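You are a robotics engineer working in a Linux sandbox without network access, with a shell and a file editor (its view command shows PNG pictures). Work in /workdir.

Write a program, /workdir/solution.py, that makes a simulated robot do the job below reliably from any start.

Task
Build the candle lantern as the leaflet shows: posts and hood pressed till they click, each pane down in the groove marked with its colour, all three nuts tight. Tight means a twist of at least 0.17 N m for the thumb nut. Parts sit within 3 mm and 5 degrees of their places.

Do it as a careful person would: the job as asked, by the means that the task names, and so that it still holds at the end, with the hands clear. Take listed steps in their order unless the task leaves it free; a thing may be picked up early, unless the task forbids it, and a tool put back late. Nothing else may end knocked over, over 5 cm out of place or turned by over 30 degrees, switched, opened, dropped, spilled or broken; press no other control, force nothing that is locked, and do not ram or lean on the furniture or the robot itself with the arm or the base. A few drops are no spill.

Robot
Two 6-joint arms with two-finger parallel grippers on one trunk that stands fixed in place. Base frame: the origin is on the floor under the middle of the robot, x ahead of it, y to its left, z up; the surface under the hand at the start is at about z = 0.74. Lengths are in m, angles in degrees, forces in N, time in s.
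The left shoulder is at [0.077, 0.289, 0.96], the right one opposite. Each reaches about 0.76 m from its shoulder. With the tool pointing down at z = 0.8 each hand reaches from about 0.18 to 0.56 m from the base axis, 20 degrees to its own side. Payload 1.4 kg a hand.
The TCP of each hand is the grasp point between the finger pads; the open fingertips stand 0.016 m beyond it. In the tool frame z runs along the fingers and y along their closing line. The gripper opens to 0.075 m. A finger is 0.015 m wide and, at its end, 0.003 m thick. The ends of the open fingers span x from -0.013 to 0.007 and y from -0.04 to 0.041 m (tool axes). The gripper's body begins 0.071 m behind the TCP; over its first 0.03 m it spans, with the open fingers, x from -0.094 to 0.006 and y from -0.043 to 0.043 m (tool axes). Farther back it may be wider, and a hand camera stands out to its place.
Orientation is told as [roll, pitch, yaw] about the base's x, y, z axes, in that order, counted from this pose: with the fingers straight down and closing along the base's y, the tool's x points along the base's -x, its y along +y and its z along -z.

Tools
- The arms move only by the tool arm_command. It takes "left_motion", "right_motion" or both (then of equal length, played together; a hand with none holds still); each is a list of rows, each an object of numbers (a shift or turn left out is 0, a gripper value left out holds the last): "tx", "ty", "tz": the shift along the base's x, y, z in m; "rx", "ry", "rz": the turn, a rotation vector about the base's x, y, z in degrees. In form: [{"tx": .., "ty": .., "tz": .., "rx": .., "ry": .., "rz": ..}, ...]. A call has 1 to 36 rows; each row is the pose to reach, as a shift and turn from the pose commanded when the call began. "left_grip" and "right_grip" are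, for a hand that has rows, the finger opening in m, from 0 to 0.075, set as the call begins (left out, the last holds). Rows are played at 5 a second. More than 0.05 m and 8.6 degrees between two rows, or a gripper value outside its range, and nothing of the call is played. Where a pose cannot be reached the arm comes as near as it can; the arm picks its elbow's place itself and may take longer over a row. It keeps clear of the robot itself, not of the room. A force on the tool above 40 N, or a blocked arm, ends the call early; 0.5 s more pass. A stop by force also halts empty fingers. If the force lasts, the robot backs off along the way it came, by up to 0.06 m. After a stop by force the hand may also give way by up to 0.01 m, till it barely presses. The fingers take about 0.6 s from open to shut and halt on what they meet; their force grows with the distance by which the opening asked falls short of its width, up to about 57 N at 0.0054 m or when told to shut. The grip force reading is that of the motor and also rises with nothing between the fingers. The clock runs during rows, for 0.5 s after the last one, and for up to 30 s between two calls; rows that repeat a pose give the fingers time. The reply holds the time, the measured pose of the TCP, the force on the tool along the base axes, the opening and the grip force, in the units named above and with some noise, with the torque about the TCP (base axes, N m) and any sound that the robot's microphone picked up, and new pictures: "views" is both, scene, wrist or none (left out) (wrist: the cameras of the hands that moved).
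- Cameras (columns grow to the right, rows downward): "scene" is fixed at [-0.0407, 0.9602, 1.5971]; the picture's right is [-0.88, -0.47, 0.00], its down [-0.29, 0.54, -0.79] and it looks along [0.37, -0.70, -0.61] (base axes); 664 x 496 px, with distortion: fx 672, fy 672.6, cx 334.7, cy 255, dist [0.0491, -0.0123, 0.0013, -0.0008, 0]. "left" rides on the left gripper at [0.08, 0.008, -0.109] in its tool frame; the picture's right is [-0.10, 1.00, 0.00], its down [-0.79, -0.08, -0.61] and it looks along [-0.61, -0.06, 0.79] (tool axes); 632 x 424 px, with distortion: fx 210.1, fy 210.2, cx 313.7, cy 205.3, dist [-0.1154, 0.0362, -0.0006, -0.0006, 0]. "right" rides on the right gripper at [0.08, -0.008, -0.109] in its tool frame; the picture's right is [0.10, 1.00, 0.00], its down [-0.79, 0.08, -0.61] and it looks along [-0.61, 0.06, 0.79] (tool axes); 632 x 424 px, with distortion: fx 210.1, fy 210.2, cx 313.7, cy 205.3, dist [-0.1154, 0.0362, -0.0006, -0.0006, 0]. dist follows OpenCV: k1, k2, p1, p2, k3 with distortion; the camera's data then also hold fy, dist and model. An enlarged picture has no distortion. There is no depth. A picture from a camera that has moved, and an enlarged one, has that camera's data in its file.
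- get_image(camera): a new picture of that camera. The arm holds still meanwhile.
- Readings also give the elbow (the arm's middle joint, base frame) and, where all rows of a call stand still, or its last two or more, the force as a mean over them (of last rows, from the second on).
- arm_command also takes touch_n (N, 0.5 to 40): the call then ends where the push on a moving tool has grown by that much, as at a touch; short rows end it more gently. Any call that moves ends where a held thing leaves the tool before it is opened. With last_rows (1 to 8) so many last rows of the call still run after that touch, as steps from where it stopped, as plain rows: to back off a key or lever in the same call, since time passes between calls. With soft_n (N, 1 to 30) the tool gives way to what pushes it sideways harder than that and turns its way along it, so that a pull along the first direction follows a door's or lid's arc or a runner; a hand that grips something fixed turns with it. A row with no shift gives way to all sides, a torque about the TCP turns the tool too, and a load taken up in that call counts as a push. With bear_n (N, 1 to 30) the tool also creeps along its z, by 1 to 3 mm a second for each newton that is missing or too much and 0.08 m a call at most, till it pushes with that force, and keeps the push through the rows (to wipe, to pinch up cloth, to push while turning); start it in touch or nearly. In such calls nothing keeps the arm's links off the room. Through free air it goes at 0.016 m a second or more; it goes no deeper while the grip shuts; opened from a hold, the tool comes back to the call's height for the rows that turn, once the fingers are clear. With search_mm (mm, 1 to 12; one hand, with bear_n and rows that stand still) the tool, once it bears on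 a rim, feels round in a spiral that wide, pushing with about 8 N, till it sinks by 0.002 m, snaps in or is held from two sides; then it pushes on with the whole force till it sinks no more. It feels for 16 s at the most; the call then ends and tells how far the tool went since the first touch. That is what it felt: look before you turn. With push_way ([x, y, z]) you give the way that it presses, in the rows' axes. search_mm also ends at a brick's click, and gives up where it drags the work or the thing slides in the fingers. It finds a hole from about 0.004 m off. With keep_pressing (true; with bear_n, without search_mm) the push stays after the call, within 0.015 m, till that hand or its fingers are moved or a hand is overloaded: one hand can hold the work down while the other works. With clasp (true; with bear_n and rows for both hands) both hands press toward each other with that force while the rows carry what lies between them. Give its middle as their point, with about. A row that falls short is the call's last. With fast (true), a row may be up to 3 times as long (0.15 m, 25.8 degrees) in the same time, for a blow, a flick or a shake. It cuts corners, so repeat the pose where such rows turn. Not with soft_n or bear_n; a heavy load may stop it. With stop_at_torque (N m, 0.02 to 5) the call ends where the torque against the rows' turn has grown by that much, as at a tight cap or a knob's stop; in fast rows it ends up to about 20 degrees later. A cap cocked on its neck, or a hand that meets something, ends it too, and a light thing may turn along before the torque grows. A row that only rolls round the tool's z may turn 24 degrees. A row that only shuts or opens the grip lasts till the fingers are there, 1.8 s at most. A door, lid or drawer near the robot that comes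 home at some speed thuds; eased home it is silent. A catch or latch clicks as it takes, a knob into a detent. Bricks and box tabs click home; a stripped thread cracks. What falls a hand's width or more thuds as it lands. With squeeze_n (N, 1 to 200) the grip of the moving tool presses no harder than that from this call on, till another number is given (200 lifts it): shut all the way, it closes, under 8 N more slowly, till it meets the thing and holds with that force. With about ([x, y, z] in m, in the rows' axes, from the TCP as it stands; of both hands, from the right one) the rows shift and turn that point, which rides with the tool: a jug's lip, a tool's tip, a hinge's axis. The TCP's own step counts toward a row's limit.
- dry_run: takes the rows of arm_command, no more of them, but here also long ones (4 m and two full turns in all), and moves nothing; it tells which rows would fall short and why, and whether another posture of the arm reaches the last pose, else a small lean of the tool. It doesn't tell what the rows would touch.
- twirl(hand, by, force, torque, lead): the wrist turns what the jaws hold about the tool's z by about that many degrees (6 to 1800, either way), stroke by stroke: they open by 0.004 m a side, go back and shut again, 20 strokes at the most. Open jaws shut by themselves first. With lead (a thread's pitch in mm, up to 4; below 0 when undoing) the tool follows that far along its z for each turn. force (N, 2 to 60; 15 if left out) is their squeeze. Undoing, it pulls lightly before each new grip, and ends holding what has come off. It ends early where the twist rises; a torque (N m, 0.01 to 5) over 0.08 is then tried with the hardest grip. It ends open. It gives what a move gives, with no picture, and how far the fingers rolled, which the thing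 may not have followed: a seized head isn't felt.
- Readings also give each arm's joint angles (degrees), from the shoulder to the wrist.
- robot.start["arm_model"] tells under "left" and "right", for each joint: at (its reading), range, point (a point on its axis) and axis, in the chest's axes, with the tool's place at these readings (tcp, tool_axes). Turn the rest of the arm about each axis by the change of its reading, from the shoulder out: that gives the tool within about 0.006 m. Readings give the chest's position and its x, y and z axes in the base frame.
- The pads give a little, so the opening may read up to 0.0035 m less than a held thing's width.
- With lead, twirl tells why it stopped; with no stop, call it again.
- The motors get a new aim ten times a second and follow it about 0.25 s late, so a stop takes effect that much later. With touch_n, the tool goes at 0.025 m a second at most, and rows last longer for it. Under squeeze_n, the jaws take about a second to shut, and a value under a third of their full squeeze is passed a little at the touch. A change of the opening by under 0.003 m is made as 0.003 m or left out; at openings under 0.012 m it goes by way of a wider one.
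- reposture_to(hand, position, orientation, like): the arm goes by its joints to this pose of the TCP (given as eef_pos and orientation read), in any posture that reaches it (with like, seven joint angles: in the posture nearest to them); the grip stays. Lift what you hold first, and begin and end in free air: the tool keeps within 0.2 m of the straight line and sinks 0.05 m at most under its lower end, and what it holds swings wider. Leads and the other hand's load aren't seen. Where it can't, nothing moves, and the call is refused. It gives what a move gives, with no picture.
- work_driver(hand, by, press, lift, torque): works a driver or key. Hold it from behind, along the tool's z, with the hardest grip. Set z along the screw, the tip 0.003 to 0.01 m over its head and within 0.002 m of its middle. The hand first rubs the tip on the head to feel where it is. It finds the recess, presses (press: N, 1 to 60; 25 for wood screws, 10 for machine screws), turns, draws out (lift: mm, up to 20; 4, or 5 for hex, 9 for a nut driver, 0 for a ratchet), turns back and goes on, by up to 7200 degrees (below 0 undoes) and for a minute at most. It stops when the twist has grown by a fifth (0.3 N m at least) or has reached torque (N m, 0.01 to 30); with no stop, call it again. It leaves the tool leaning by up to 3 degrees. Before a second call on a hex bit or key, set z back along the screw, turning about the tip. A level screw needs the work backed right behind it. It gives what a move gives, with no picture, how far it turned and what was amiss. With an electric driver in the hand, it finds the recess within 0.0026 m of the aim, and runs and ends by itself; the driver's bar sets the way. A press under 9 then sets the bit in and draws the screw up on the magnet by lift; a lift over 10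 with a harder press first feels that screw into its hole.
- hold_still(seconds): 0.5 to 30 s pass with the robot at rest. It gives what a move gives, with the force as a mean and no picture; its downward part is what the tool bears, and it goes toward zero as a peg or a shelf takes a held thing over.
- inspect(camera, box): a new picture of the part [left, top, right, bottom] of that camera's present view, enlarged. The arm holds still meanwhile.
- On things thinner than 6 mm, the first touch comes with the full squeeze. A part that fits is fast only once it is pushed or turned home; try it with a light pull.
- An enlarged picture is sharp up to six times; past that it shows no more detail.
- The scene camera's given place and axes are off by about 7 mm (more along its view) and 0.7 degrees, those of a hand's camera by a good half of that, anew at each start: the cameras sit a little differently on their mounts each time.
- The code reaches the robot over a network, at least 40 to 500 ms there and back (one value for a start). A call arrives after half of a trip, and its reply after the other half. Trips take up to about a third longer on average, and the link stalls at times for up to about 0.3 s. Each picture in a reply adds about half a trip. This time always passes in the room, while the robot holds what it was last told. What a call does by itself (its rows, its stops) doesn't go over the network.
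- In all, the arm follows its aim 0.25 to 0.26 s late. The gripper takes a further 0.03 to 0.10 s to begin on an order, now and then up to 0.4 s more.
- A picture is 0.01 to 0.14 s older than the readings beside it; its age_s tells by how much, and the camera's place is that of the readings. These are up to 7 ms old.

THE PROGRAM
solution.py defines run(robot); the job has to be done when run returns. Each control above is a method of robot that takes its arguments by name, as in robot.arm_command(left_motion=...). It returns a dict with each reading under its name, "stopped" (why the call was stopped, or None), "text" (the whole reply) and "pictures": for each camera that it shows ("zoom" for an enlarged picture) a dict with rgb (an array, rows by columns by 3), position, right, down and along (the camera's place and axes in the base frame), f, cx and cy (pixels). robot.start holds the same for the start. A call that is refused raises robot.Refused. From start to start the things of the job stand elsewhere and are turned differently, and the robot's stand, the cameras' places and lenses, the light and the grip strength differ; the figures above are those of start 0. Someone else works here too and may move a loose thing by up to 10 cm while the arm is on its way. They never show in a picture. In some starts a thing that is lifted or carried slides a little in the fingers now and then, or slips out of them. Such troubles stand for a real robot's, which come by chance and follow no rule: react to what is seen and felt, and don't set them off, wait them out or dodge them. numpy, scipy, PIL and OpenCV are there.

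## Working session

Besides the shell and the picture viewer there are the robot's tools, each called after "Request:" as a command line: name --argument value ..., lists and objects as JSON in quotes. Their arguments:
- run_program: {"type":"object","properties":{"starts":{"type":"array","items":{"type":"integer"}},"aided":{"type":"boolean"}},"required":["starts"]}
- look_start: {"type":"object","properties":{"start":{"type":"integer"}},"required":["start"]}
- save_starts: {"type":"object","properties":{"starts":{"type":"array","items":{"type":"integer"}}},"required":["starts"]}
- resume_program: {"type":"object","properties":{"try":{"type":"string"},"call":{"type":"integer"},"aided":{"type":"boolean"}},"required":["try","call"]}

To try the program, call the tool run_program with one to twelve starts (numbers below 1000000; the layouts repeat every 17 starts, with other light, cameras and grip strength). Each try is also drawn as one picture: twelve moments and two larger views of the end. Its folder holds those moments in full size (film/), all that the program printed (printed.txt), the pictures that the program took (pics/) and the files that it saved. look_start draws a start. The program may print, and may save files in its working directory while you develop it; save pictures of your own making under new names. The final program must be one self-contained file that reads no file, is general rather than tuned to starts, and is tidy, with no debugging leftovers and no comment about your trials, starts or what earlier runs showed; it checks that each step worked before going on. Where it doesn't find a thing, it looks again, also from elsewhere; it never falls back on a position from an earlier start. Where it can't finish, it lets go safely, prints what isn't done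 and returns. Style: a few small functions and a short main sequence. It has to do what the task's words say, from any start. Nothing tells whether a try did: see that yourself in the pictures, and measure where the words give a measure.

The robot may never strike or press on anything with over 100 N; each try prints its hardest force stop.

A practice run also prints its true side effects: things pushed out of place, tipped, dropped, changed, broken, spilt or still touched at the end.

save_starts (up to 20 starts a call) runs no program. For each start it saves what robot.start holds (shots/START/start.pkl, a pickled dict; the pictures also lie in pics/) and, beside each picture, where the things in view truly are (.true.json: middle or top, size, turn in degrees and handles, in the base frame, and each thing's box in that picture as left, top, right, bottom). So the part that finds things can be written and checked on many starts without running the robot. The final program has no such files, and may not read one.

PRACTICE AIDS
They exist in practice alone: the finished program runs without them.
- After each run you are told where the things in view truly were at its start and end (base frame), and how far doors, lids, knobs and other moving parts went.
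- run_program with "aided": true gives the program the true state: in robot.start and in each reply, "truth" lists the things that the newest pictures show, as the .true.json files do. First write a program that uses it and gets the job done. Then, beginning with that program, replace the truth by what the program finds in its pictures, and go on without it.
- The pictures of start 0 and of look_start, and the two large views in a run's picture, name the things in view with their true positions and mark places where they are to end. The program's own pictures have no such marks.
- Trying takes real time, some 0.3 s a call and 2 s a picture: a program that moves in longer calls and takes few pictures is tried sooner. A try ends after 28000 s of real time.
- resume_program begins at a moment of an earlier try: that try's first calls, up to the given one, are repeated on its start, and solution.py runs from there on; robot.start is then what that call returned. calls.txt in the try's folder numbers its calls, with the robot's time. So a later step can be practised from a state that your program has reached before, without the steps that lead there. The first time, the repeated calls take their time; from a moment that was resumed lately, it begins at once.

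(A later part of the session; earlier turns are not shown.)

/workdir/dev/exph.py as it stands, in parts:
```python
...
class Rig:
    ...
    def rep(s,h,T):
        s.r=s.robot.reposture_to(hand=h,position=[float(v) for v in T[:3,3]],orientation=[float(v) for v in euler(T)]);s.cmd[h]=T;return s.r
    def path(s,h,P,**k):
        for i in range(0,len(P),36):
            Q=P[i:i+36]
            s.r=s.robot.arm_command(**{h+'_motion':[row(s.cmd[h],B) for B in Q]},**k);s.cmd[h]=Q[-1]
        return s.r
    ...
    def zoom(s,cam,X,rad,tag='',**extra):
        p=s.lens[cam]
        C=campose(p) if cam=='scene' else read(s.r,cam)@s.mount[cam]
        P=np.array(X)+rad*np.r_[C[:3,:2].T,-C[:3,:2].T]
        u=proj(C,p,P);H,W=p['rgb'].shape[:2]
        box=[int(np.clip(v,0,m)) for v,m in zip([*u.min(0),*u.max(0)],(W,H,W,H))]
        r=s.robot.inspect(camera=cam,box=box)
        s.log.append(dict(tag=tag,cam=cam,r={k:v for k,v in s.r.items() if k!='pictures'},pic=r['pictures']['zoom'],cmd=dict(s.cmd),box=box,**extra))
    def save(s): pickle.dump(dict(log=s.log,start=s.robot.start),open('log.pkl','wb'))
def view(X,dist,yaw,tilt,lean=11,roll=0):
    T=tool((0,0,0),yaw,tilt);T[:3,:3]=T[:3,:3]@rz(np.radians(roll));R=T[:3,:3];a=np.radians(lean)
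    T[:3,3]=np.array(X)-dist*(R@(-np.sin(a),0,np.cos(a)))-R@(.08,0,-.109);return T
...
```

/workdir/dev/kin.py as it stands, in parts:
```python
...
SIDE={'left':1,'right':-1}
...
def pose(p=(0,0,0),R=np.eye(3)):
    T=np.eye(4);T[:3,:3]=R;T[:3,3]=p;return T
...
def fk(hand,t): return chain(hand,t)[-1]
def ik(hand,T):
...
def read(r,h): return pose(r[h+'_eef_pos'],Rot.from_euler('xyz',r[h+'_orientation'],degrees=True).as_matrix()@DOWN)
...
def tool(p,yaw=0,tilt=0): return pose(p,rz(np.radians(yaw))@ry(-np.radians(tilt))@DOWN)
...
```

View /workdir/tmp/a.png

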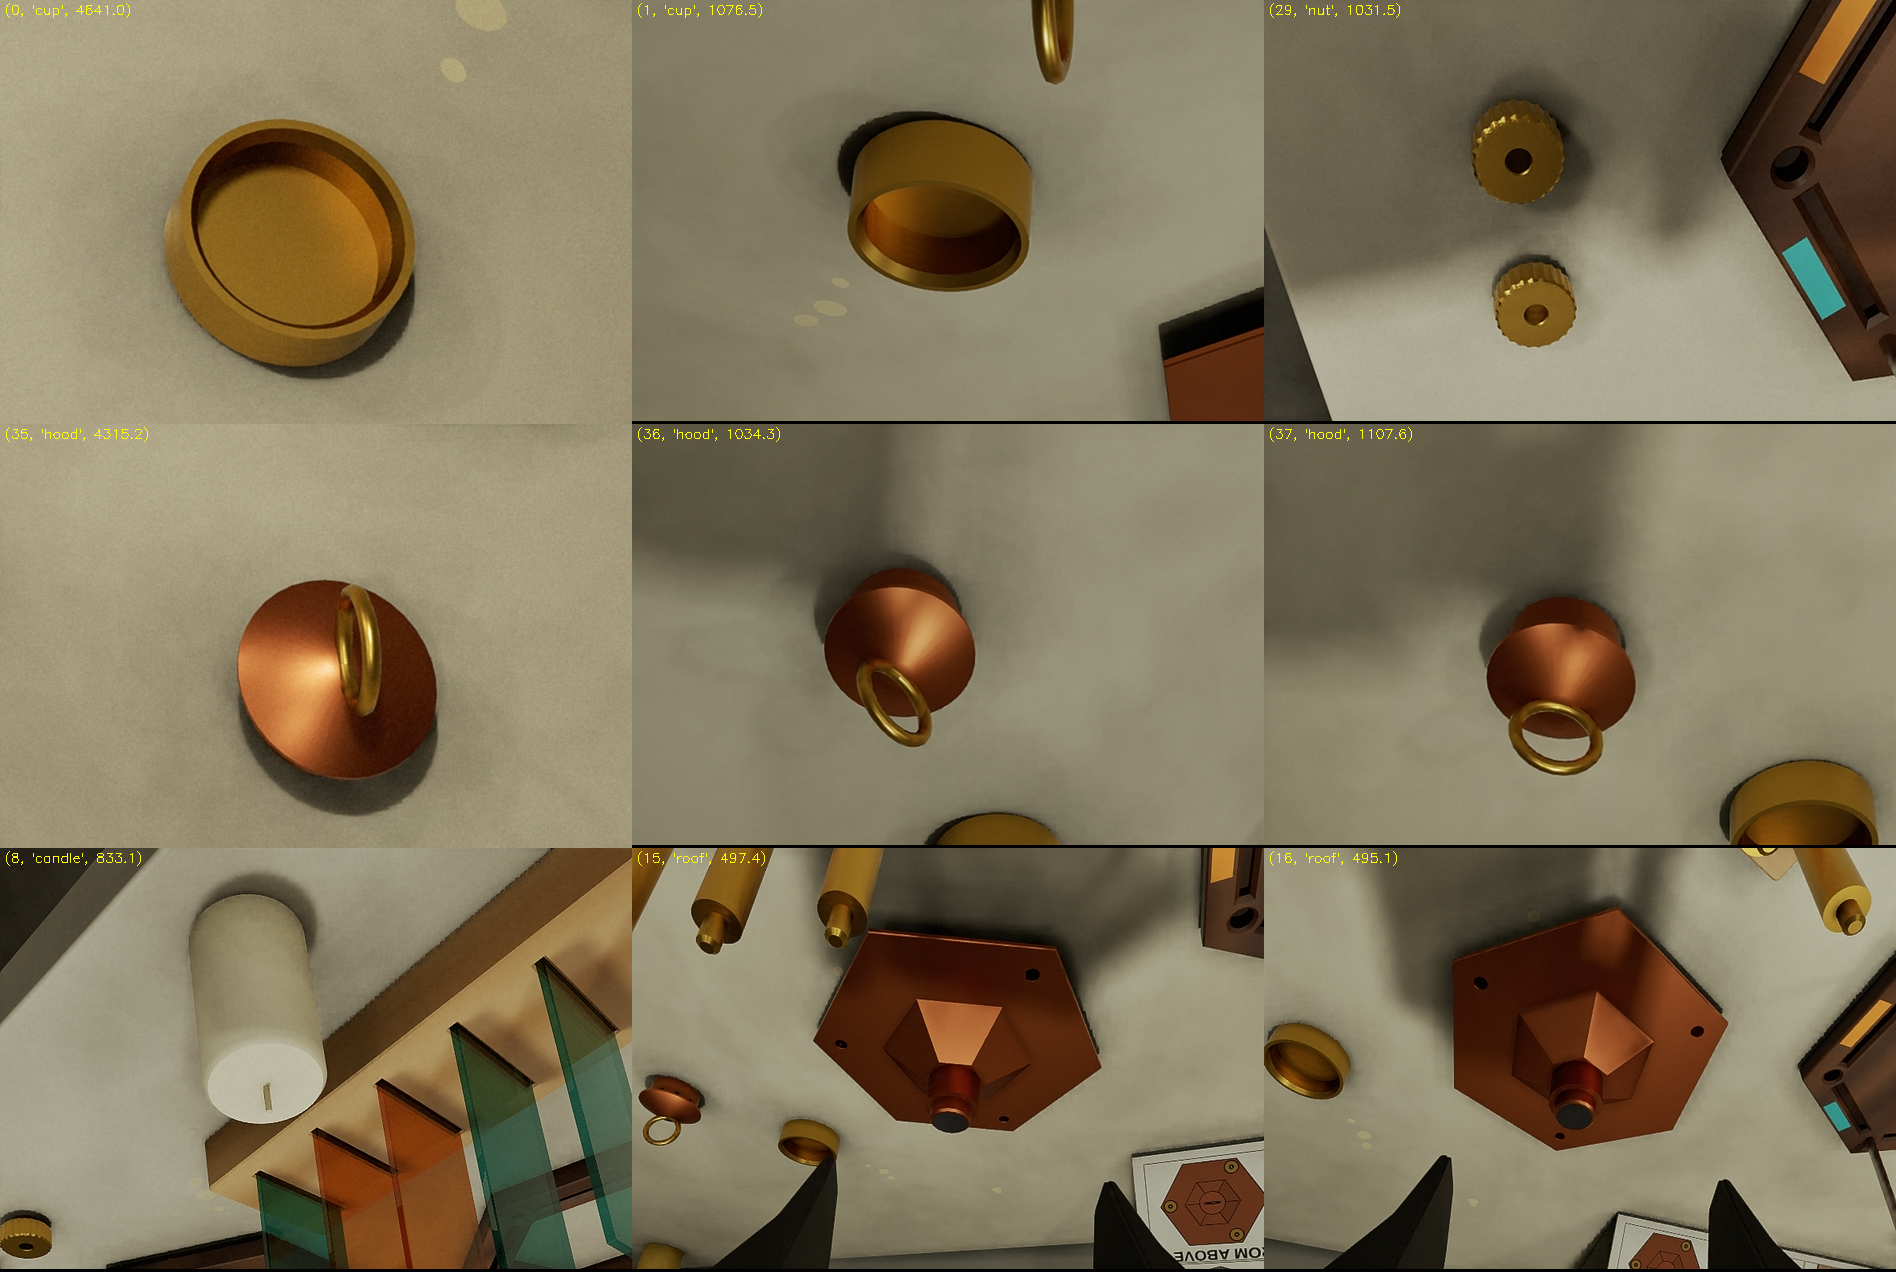

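View /workdir/tmp/b.png

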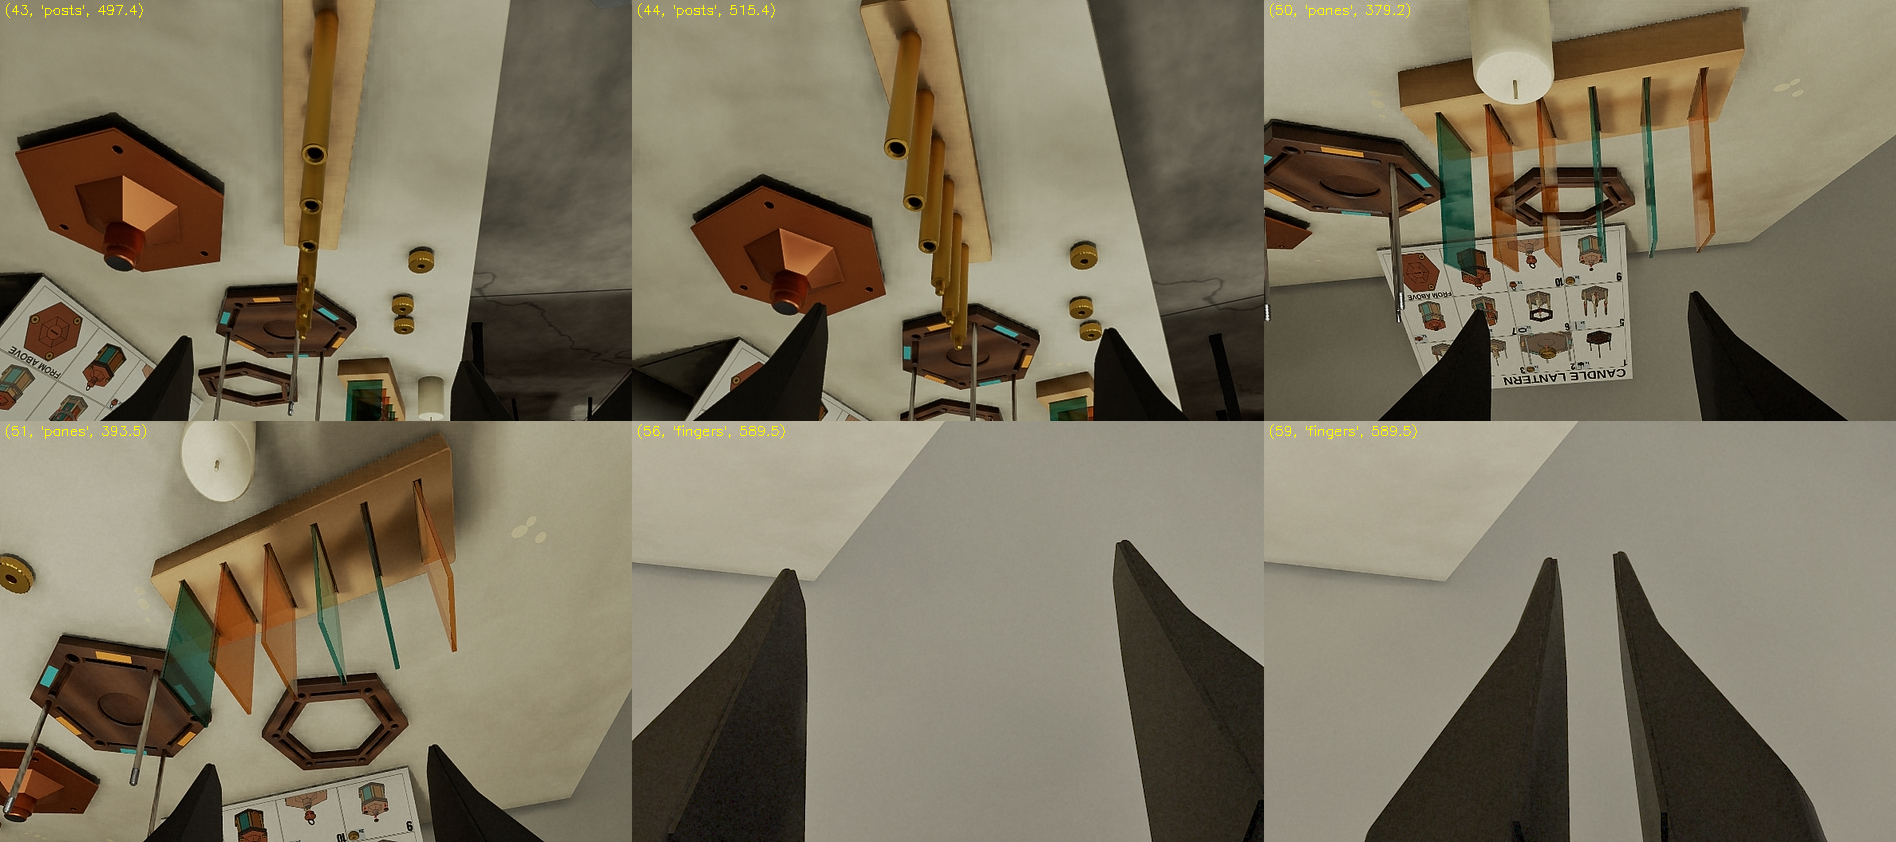

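```bash
cd /workdir; cat > exp4.py <<'E'
def run(robot):
    g=Rig(robot);rng=np.random.default_rng(1)
    for h in SIDE: g.rep(h,tool((.27,.46*SIDE[h],1.0)))
    tr=g.truth;B=np.array(tr['lantern base']['centre']);B[2]=.77;h='left'
    def note(tag,**k): g.log.append(dict(tag=tag,cam=h,r={k:v for k,v in g.r.items() if k!='pictures'},cmd=dict(g.cmd),**k))
    if abs(B[1]-.091)<.002:
        for yaw,grip in ((-5,.075),(-95,.075),(-95,0)):
            T=tool((.40,.10,1.03),yaw,0);g.rep('left',T);robot.arm_command(left_motion=[{}]*4,left_grip=grip)
            X=(T@pose((-.01,0,-.09)))[:3,3]
            g.rep('right',view(X,.36,80,75,20));g.r=robot.hold_still(seconds=.5)
            g.zoom('right',X,.15,'grip',grip=grip)
            g.zoom('right',T[:3,3]+(0,0,.02),.07,'grip',grip=grip)
            g.rep('right',tool((.27,-.46,1.0)))
        g.rep(h,tool((.27,.46,1.0)));robot.arm_command(left_motion=[{}]*4,left_grip=.075)
    T=view(B,.3,-25,25,22);g.rep(h,T);t=ik(h,T)[0]
    if abs(B[1]-.091)>.002:
      for sg,n in ((1,12),(-1,40),(1,40)):
        for k in range(n):
            t=t+sg*np.radians([.04,-.07,.07,.06,.05,.05])*(3 if n==12 else 1)
            g.path(h,[fk(h,t)])
            if n>12: g.zoom(h,B,.12,'ramp')
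    db=np.radians([.3,.65,.65,.55,.45,.4])
    for name,amps in (('a',[1.5,-1.3,1.1,-.9,.7,-.5,.3,0]),('b',[2,2,-1.6,-1.6,1.3,1.3,-1,-1,.7,.7,0]),('c',list(np.linspace(2.2,.8,16)*np.array([1,-1]*8))+[0]),('d',[-3,-3,-3,-1.5,0,1,1])):
        for k in range(8):
            t1=t+rng.normal(size=6)*.01
            g.path(h,[fk(h,t1+a*db) for a in amps]);note('dither'+name,want=t1)
    g.save()
E
cat dev/kin.py dev/exph.py exp4.py > solution.py
```

```text
(no output)
```

Request:
run_program --starts '[3,4,10]' --aided true

```text
start 3: the program crashed; ended at 4 s after 3 calls; force stops 0; side effects: none; picture: runs/007_start3/film.png
truly, at the start (base frame, m): lantern base middle [0.575, 0.091, 0.815], turned -177.0 degrees; column sleeve middle [0.469, -0.15, 0.804], turned -98.0 degrees; column sleeve middle [0.464, -0.186, 0.804], turned -98.0 degrees; column sleeve middle [0.459, -0.221, 0.804], turned -98.0 degrees; candle cup middle [0.531, -0.392, 0.749], turned -41.0 degrees; lantern candle middle [0.645, 0.518, 0.775], turned 116.0 degrees; slotted frame middle [0.672, 0.326, 0.746], turned -90.0 degrees; orange pane middle [0.464, 0.428, 0.808], turned 3.0 degrees; teal pane middle [0.466, 0.392, 0.808], turned 3.0 degrees; orange pane middle [0.471, 0.284, 0.808], turned 3.0 degrees; teal pane middle [0.467, 0.356, 0.808], turned 3.0 degrees; orange pane middle [0.469, 0.32, 0.808], turned 3.0 degrees; teal pane middle [0.473, 0.248, 0.808], turned 3.0 degrees; copper roof middle [0.626, -0.154, 0.773], turned -88.0 degrees; corner post middle [0.484, -0.043, 0.804], turned -98.0 degrees; thumb nut middle [0.542, 0.296, 0.747], turned 177.0 degrees
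truly, at the end (base frame, m): lantern base middle [0.575, 0.091, 0.815], turned -177.0 degrees; column sleeve middle [0.469, -0.15, 0.804], turned -98.0 degrees; column sleeve middle [0.464, -0.186, 0.804], turned -98.0 degrees; column sleeve middle [0.459, -0.221, 0.804], turned -98.0 degrees; candle cup middle [0.531, -0.392, 0.749], turned -41.0 degrees; lantern candle middle [0.645, 0.518, 0.775], turned 116.0 degrees; slotted frame middle [0.672, 0.326, 0.746], turned -90.0 degrees; orange pane middle [0.464, 0.428, 0.808], turned 3.0 degrees; teal pane middle [0.466, 0.392, 0.808], turned 3.0 degrees; orange pane middle [0.471, 0.284, 0.808], turned 3.0 degrees; teal pane middle [0.467, 0.356, 0.808], turned 3.0 degrees; orange pane middle [0.469, 0.32, 0.808], turned 3.0 degrees; teal pane middle [0.473, 0.248, 0.808], turned 3.0 degrees; copper roof middle [0.626, -0.154, 0.773], turned -88.0 degrees; corner post middle [0.484, -0.043, 0.804], turned -98.0 degrees; thumb nut middle [0.542, 0.296, 0.747], turned 177.0 degrees
Traceback (most recent call last):
  File "solution.py", line 94, in run
    T=tool((.40,.10,1.03),yaw,0);g.rep('left',T);robot.arm_command(left_motion=[{}]*4,left_grip=grip)
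                                 ~~~~~^^^^^^^^^^
  File "solution.py", line 62, in rep
    s.r=s.robot.reposture_to(hand=h,position=[float(v) for v in T[:3,3]],orientation=[float(v) for v in euler(T)]);s.cmd[h]=T;return s.r
        ~~~~~~~~~~~~~~~~~~~~^^^^^^^^^^^^^^^^^^^^^^^^^^^^^^^^^^^^^^^^^^^^^^^^^^^^^^^^^^^^^^^^^^^^^^^^^^^^^^^^^^^^^^
Refused: it found no way there; nothing moved

start 4: the program crashed; ended at 162 s after 192 calls; force stops 0; side effects: none; picture: runs/007_start4/film.png
truly, at the start (base frame, m): lantern base middle [0.537, 0.027, 0.815], turned 2.0 degrees; column sleeve middle [0.473, -0.206, 0.804], turned -92.0 degrees; column sleeve middle [0.471, -0.242, 0.804], turned -92.0 degrees; column sleeve middle [0.47, -0.278, 0.804], turned -92.0 degrees; candle cup middle [0.672, -0.369, 0.749], turned 82.0 degrees; lantern candle middle [0.775, 0.399, 0.775], turned 145.0 degrees; slotted frame middle [0.613, 0.287, 0.746], turned -59.0 degrees; orange pane middle [0.44, 0.37, 0.808], turned -7.0 degrees; teal pane middle [0.436, 0.334, 0.808], turned -7.0 degrees; orange pane middle [0.423, 0.227, 0.808], turned -7.0 degrees; teal pane middle [0.431, 0.298, 0.808], turned -7.0 degrees; orange pane middle [0.427, 0.263, 0.808], turned -7.0 degrees; teal pane middle [0.419, 0.191, 0.808], turned -7.0 degrees; copper roof middle [0.656, -0.195, 0.773], turned -59.0 degrees; corner post middle [0.476, -0.098, 0.804], turned -92.0 degrees; thumb nut middle [0.395, -0.038, 0.747], turned -92.0 degrees
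truly, at the end (base frame, m): lantern base middle [0.537, 0.027, 0.815], turned 2.0 degrees; column sleeve middle [0.473, -0.206, 0.804], turned -92.0 degrees; column sleeve middle [0.471, -0.242, 0.804], turned -92.0 degrees; column sleeve middle [0.47, -0.278, 0.804], turned -92.0 degrees; candle cup middle [0.672, -0.369, 0.749], turned 82.0 degrees; lantern candle middle [0.775, 0.399, 0.775], turned 145.0 degrees; slotted frame middle [0.613, 0.287, 0.746], turned -59.0 degrees; orange pane middle [0.44, 0.37, 0.808], turned -7.0 degrees; teal pane middle [0.436, 0.334, 0.808], turned -7.0 degrees; orange pane middle [0.423, 0.227, 0.808], turned -7.0 degrees; teal pane middle [0.431, 0.298, 0.808], turned -7.0 degrees; orange pane middle [0.427, 0.263, 0.808], turned -7.0 degrees; teal pane middle [0.419, 0.191, 0.808], turned -7.0 degrees; copper roof middle [0.656, -0.195, 0.773], turned -59.0 degrees; corner post middle [0.476, -0.098, 0.804], turned -92.0 degrees; thumb nut middle [0.395, -0.038, 0.747], turned -92.0 degrees
Traceback (most recent call last):
  File "solution.py", line 112, in run
    g.path(h,[fk(h,t1+a*db) for a in amps]);note('dither'+name,want=t1)
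    ~~~~~~^^^^^^^^^^^^^^^^^^^^^^^^^^^^^^^^^
  File "solution.py", line 66, in path
    s.r=s.robot.arm_command(**{h+'_motion':[row(s.cmd[h],B) for B in Q]},**k);s.cmd[h]=Q[-1]
        ~~~~~~~~~~~~~~~~~~~^^^^^^^^^^^^^^^^^^^^^^^^^^^^^^^^^^^^^^^^^^^^^^^^^^
Refused: row 2 steps farther than a row can; nothing moved

start 10: the program crashed; ended at 212 s after 192 calls; force stops 0; side effects: none; picture: runs/007_start10/film.png
truly, at the start (base frame, m): lantern base middle [0.667, 0.104, 0.815], turned -167.0 degrees; column sleeve middle [0.473, -0.142, 0.804], turned -94.0 degrees; column sleeve middle [0.471, -0.178, 0.804], turned -94.0 degrees; column sleeve middle [0.468, -0.214, 0.804], turned -94.0 degrees; candle cup middle [0.738, -0.304, 0.749], turned -111.0 degrees; lantern candle middle [0.562, 0.512, 0.775], turned 22.0 degrees; slotted frame middle [0.62, 0.336, 0.746], turned 18.0 degrees; orange pane middle [0.406, 0.405, 0.808], turned 4.0 degrees; teal pane middle [0.408, 0.369, 0.808], turned 4.0 degrees; orange pane middle [0.415, 0.261, 0.808], turned 4.0 degrees; teal pane middle [0.41, 0.333, 0.808], turned 4.0 degrees; orange pane middle [0.413, 0.297, 0.808], turned 4.0 degrees; teal pane middle [0.417, 0.225, 0.808], turned 4.0 degrees; copper roof middle [0.657, -0.133, 0.773], turned -64.0 degrees; corner post middle [0.481, -0.034, 0.804], turned -94.0 degrees; thumb nut middle [0.457, 0.084, 0.747], turned -179.0 degrees
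truly, at the end (base frame, m): lantern base middle [0.667, 0.104, 0.815], turned -167.0 degrees; column sleeve middle [0.473, -0.142, 0.804], turned -94.0 degrees; column sleeve middle [0.471, -0.178, 0.804], turned -94.0 degrees; column sleeve middle [0.468, -0.214, 0.804], turned -94.0 degrees; candle cup middle [0.738, -0.304, 0.749], turned -111.0 degrees; lantern candle middle [0.562, 0.512, 0.775], turned 22.0 degrees; slotted frame middle [0.62, 0.336, 0.746], turned 18.0 degrees; orange pane middle [0.406, 0.405, 0.808], turned 4.0 degrees; teal pane middle [0.408, 0.369, 0.808], turned 4.0 degrees; orange pane middle [0.415, 0.261, 0.808], turned 4.0 degrees; teal pane middle [0.41, 0.333, 0.808], turned 4.0 degrees; orange pane middle [0.413, 0.297, 0.808], turned 4.0 degrees; teal pane middle [0.417, 0.225, 0.808], turned 4.0 degrees; copper roof middle [0.657, -0.133, 0.773], turned -64.0 degrees; corner post middle [0.481, -0.034, 0.804], turned -94.0 degrees; thumb nut middle [0.457, 0.084, 0.747], turned -179.0 degrees
Traceback (most recent call last):
  File "solution.py", line 112, in run
    g.path(h,[fk(h,t1+a*db) for a in amps]);note('dither'+name,want=t1)
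    ~~~~~~^^^^^^^^^^^^^^^^^^^^^^^^^^^^^^^^^
  File "solution.py", line 66, in path
    s.r=s.robot.arm_command(**{h+'_motion':[row(s.cmd[h],B) for B in Q]},**k);s.cmd[h]=Q[-1]
        ~~~~~~~~~~~~~~~~~~~^^^^^^^^^^^^^^^^^^^^^^^^^^^^^^^^^^^^^^^^^^^^^^^^^^
Refused: row 2 steps farther than a row can; nothing moved
```

```bash
cd /workdir; python3 - <<'E'
s=open('exp4.py').read()
s=s.replace("def run(robot):\n    g=Rig(robot);","def body(robot,g):\n    ").replace("    g.save()\n","")
s=s.replace("(.40,.10,1.03)","(.33,.13,.98)").replace("db=np.radians([.3,.65,.65,.55,.45,.4])","db=np.radians([.3,.65,-.65,-.55,.45,.4])")
s=s.replace("g.rep('right',view(X,.36,80,75,20))","g.rep('right',view(X,.30,80,70,25))")
open('exp4.py','w').write(s)
E
cat >> dev/exph.py <<'E'
def run(robot):
    g=Rig(robot)
    try: body(robot,g)
    finally: g.save()
E
cat dev/kin.py dev/exph.py exp4.py > solution.py; python3 - <<'E'
exec(open('/workdir/solution.py').read())
for yaw in (-5,-95):
    T=tool((.33,.13,.98),yaw,0);X=(T@pose((-.01,0,-.09)))[:3,3];V=view(X,.30,80,70,25)
    print(np.degrees(ik('left',T)[0]),ik('left',T)[1],V[:3,3],np.degrees(ik('right',V)[0]),ik('right',V)[1])
E
```

```text
[-28.9825  19.1859  -7.9162 -11.2697  -0.      23.9825] 0.08902212020491357 [ 0.3106 -0.0374  1.0817] [ 28.6561 -17.2956  29.883  -72.3587  47.2072  23.1507] 0.2058563897677319
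[-38.7778  15.2054  -2.7036 -12.5018  -0.     -56.2222] 0.1026368884928977 [ 0.2998 -0.0465  1.0817] [ 28.0023 -20.383   31.8352 -70.8625  47.771   23.6404] 0.2129235363117563
```

```bash
cd /workdir; ls; ls dev runs; cat dev/kin.py; cat dev/exph.py; cat exp4.py
```

```text
dev
exp1.py
exp2.py
exp3.py
exp4.py
pics
runs
shots
solution.py
start0
tmp
dev:
bundle.py
exph.py
kin.py
kin0.py
m1.py
m2.py
m3.py
m4.py
m5.py
m6.py
m7.py
see.py
vis.py

runs:
002_start3
003_start2
004_start10
004_start2
004_start3
004_start4
005_start2
005_start3
006_start2
007_start10
007_start3
007_start4
import numpy as np
from scipy.spatial.transform import Rotation as Rot
np.set_printoptions(precision=4,suppress=True,linewidth=200)
DOWN=np.diag([-1.,1,-1])
SIDE={'left':1,'right':-1}
def rot(v): return Rot.from_rotvec(v).as_matrix()
def rotvec(R): return Rot.from_matrix(R).as_rotvec()
def pose(p=(0,0,0),R=np.eye(3)):
    T=np.eye(4);T[:3,:3]=R;T[:3,3]=p;return T
def inv(T): return pose(-T[:3,:3].T@T[:3,3],T[:3,:3].T)
def rx(a): c,s=np.cos(a),np.sin(a); return np.array([[1,0,0],[0,c,-s],[0,s,c]])
def ry(a): c,s=np.cos(a),np.sin(a); return np.array([[c,0,s],[0,1,0],[-s,0,c]])
def rz(a): c,s=np.cos(a),np.sin(a); return np.array([[c,-s,0],[s,c,0],[0,0,1]])
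def joints(hand,q):
    s=SIDE[hand]
    return np.radians([-s*q[0],q[1],q[3]-90,q[4]-90,s*(q[5]-90),s*q[6]])
LO=np.radians([-148,-88,-88,-178,-88,-118]);HI=np.radians([148,118,85,-2,88,118])
def chain(hand,t):
    T=pose((0.06,0.3*SIDE[hand],0.96),rz(t[0]));out=[T]
    for p,R in (((.02,0,0),ry(t[1])),((0,0,.264),ry(t[2])),((.245,0,.06),ry(t[3])),((0,0,-.074),rx(t[4])),((0,0,0),rz(t[5])),((-.044,0,-.1663),DOWN)):
        T=T@pose(p,R);out.append(T)
    return out
def fk(hand,t): return chain(hand,t)[-1]
def ik(hand,T):
    R=T[:3,:3];W=T[:3,3]-.1663*R[:,2]-.044*R[:,0]-(0.06,0.3*SIDE[hand],0.96)
    t0=np.arctan2(W[1],W[0]);M=rz(-t0)@R@DOWN
    p=np.arctan2(M[0,2],M[2,2]);t4=-np.arcsin(M[1,2]);t5=np.arctan2(M[1,0],M[1,1])
    r=np.hypot(W[0],W[1])-.02+.074*np.sin(p);z=W[2]+.074*np.cos(p)
    a,b=.264,np.hypot(.245,.06);d=np.hypot(r,z)
    bend=np.arccos(np.clip((d*d-a*a-b*b)/(2*a*b),-1,1))
    t1=np.arctan2(r,z)-np.arctan2(b*np.sin(bend),a+b*np.cos(bend));t2=bend-np.arctan2(.245,.06)
    return np.array([t0,t1,t2,p-t1-t2,t4,t5]),a+b-d
def read(r,h): return pose(r[h+'_eef_pos'],Rot.from_euler('xyz',r[h+'_orientation'],degrees=True).as_matrix()@DOWN)
def euler(T): return Rot.from_matrix(T[:3,:3]@DOWN).as_euler('xyz',degrees=True)
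def tool(p,yaw=0,tilt=0): return pose(p,rz(np.radians(yaw))@ry(-np.radians(tilt))@DOWN)
def row(A,B):
    d=B[:3,3]-A[:3,3];v=np.degrees(rotvec(B[:3,:3]@A[:3,:3].T))
    return dict(zip(('tx','ty','tz','rx','ry','rz'),map(float,[*d,*v])))
def between(A,B,s): return pose(A[:3,3]+(B[:3,3]-A[:3,3])*s,rot(s*rotvec(B[:3,:3]@A[:3,:3].T))@A[:3,:3])
def line(A,B,step=.03,turn=6):
    n=int(np.ceil(max(np.linalg.norm(B[:3,3]-A[:3,3])/step,np.degrees(np.linalg.norm(rotvec(B[:3,:3]@A[:3,:3].T)))/turn,1e-9)))
    return [between(A,B,(k+1)/n) for k in range(n)]
import pickle,time,cv2
def cam_mount(h):
    s=SIDE[h]
    along=np.array([-.6108,-.0615*s,.7894]);along/=np.linalg.norm(along)
    right=np.array([-.1*s,.995,0]);right-=along*(along@right);right/=np.linalg.norm(right)
    return pose((.08,.008*s,-.109),np.c_[right,np.cross(along,right),along])
def campose(p): return pose(p['position'],np.c_[p['right'],p['down'],p['along']])
def proj(C,p,X):
    x=(np.atleast_2d(X)-C[:3,3])@C[:3,:3];u=x[:,:2]/x[:,2:]
    if 'dist' in p:
        r2=(u**2).sum(1,keepdims=True);k=p['dist'];u=u*(1+k[0]*r2+k[1]*r2*r2)
    return u*p['f']+(p['cx'],p['cy'])
class Rig:
    def __init__(s,robot):
        s.robot=robot;s.cmd={};s.log=[];s.r=robot.start
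        s.mount={h:inv(read(robot.start,h))@campose(robot.start['pictures'][h]) for h in SIDE}
        s.lens=robot.start['pictures']
        s.truth={t['name']:t for t in robot.start.get('truth',[])}
    def rep(s,h,T):
        s.r=s.robot.reposture_to(hand=h,position=[float(v) for v in T[:3,3]],orientation=[float(v) for v in euler(T)]);s.cmd[h]=T;return s.r
    def path(s,h,P,**k):
        for i in range(0,len(P),36):
            Q=P[i:i+36]
            s.r=s.robot.arm_command(**{h+'_motion':[row(s.cmd[h],B) for B in Q]},**k);s.cmd[h]=Q[-1]
        return s.r
    def go(s,h,T,step=.03,turn=6,**k): return s.path(h,line(s.cmd[h],T,step,turn),**k)
    def zoom(s,cam,X,rad,tag='',**extra):
        p=s.lens[cam]
        C=campose(p) if cam=='scene' else read(s.r,cam)@s.mount[cam]
        P=np.array(X)+rad*np.r_[C[:3,:2].T,-C[:3,:2].T]
        u=proj(C,p,P);H,W=p['rgb'].shape[:2]
        box=[int(np.clip(v,0,m)) for v,m in zip([*u.min(0),*u.max(0)],(W,H,W,H))]
        r=s.robot.inspect(camera=cam,box=box)
        s.log.append(dict(tag=tag,cam=cam,r={k:v for k,v in s.r.items() if k!='pictures'},pic=r['pictures']['zoom'],cmd=dict(s.cmd),box=box,**extra))
    def save(s): pickle.dump(dict(log=s.log,start=s.robot.start),open('log.pkl','wb'))
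def view(X,dist,yaw,tilt,lean=11,roll=0):
    T=tool((0,0,0),yaw,tilt);T[:3,:3]=T[:3,:3]@rz(np.radians(roll));R=T[:3,:3];a=np.radians(lean)
    T[:3,3]=np.array(X)-dist*(R@(-np.sin(a),0,np.cos(a)))-R@(.08,0,-.109);return T
def ground(p,uv,z):
    u=cv2.undistortPoints(np.array([[uv]],float),np.array([[p['f'],0,p['cx']],[0,p['f'],p['cy']],[0,0,1]]),np.array(p.get('dist',np.zeros(5))))[0,0]
    C=campose(p);d=C[:3,:3]@(*u,1);return C[:3,3]+d*(z-C[2,3])/d[2]
def okpose(g,h,T,zmin=.93):
    t,m=ik(h,T)
    return not(m<.004 or T[2,3]<zmin or (T@g.mount[h])[2,3]<zmin or (t<LO+.05).any() or (t>HI-.05).any())
def run(robot):
    g=Rig(robot)
    try: body(robot,g)
    finally: g.save()
def body(robot,g):
    rng=np.random.default_rng(1)
    for h in SIDE: g.rep(h,tool((.27,.46*SIDE[h],1.0)))
    tr=g.truth;B=np.array(tr['lantern base']['centre']);B[2]=.77;h='left'
    def note(tag,**k): g.log.append(dict(tag=tag,cam=h,r={k:v for k,v in g.r.items() if k!='pictures'},cmd=dict(g.cmd),**k))
    if abs(B[1]-.091)<.002:
        for yaw,grip in ((-5,.075),(-95,.075),(-95,0)):
            T=tool((.33,.13,.98),yaw,0);g.rep('left',T);robot.arm_command(left_motion=[{}]*4,left_grip=grip)
            X=(T@pose((-.01,0,-.09)))[:3,3]
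            g.rep('right',view(X,.30,80,70,25));g.r=robot.hold_still(seconds=.5)
            g.zoom('right',X,.15,'grip',grip=grip)
            g.zoom('right',T[:3,3]+(0,0,.02),.07,'grip',grip=grip)
            g.rep('right',tool((.27,-.46,1.0)))
        g.rep(h,tool((.27,.46,1.0)));robot.arm_command(left_motion=[{}]*4,left_grip=.075)
    T=view(B,.3,-25,25,22);g.rep(h,T);t=ik(h,T)[0]
    if abs(B[1]-.091)>.002:
      for sg,n in ((1,12),(-1,40),(1,40)):
        for k in range(n):
            t=t+sg*np.radians([.04,-.07,.07,.06,.05,.05])*(3 if n==12 else 1)
            g.path(h,[fk(h,t)])
            if n>12: g.zoom(h,B,.12,'ramp')
    db=np.radians([.3,.65,-.65,-.55,.45,.4])
    for name,amps in (('a',[1.5,-1.3,1.1,-.9,.7,-.5,.3,0]),('b',[2,2,-1.6,-1.6,1.3,1.3,-1,-1,.7,.7,0]),('c',list(np.linspace(2.2,.8,16)*np.array([1,-1]*8))+[0]),('d',[-3,-3,-3,-1.5,0,1,1])):
        for k in range(8):
            t1=t+rng.normal(size=6)*.01
            g.path(h,[fk(h,t1+a*db) for a in amps]);note('dither'+name,want=t1)
```

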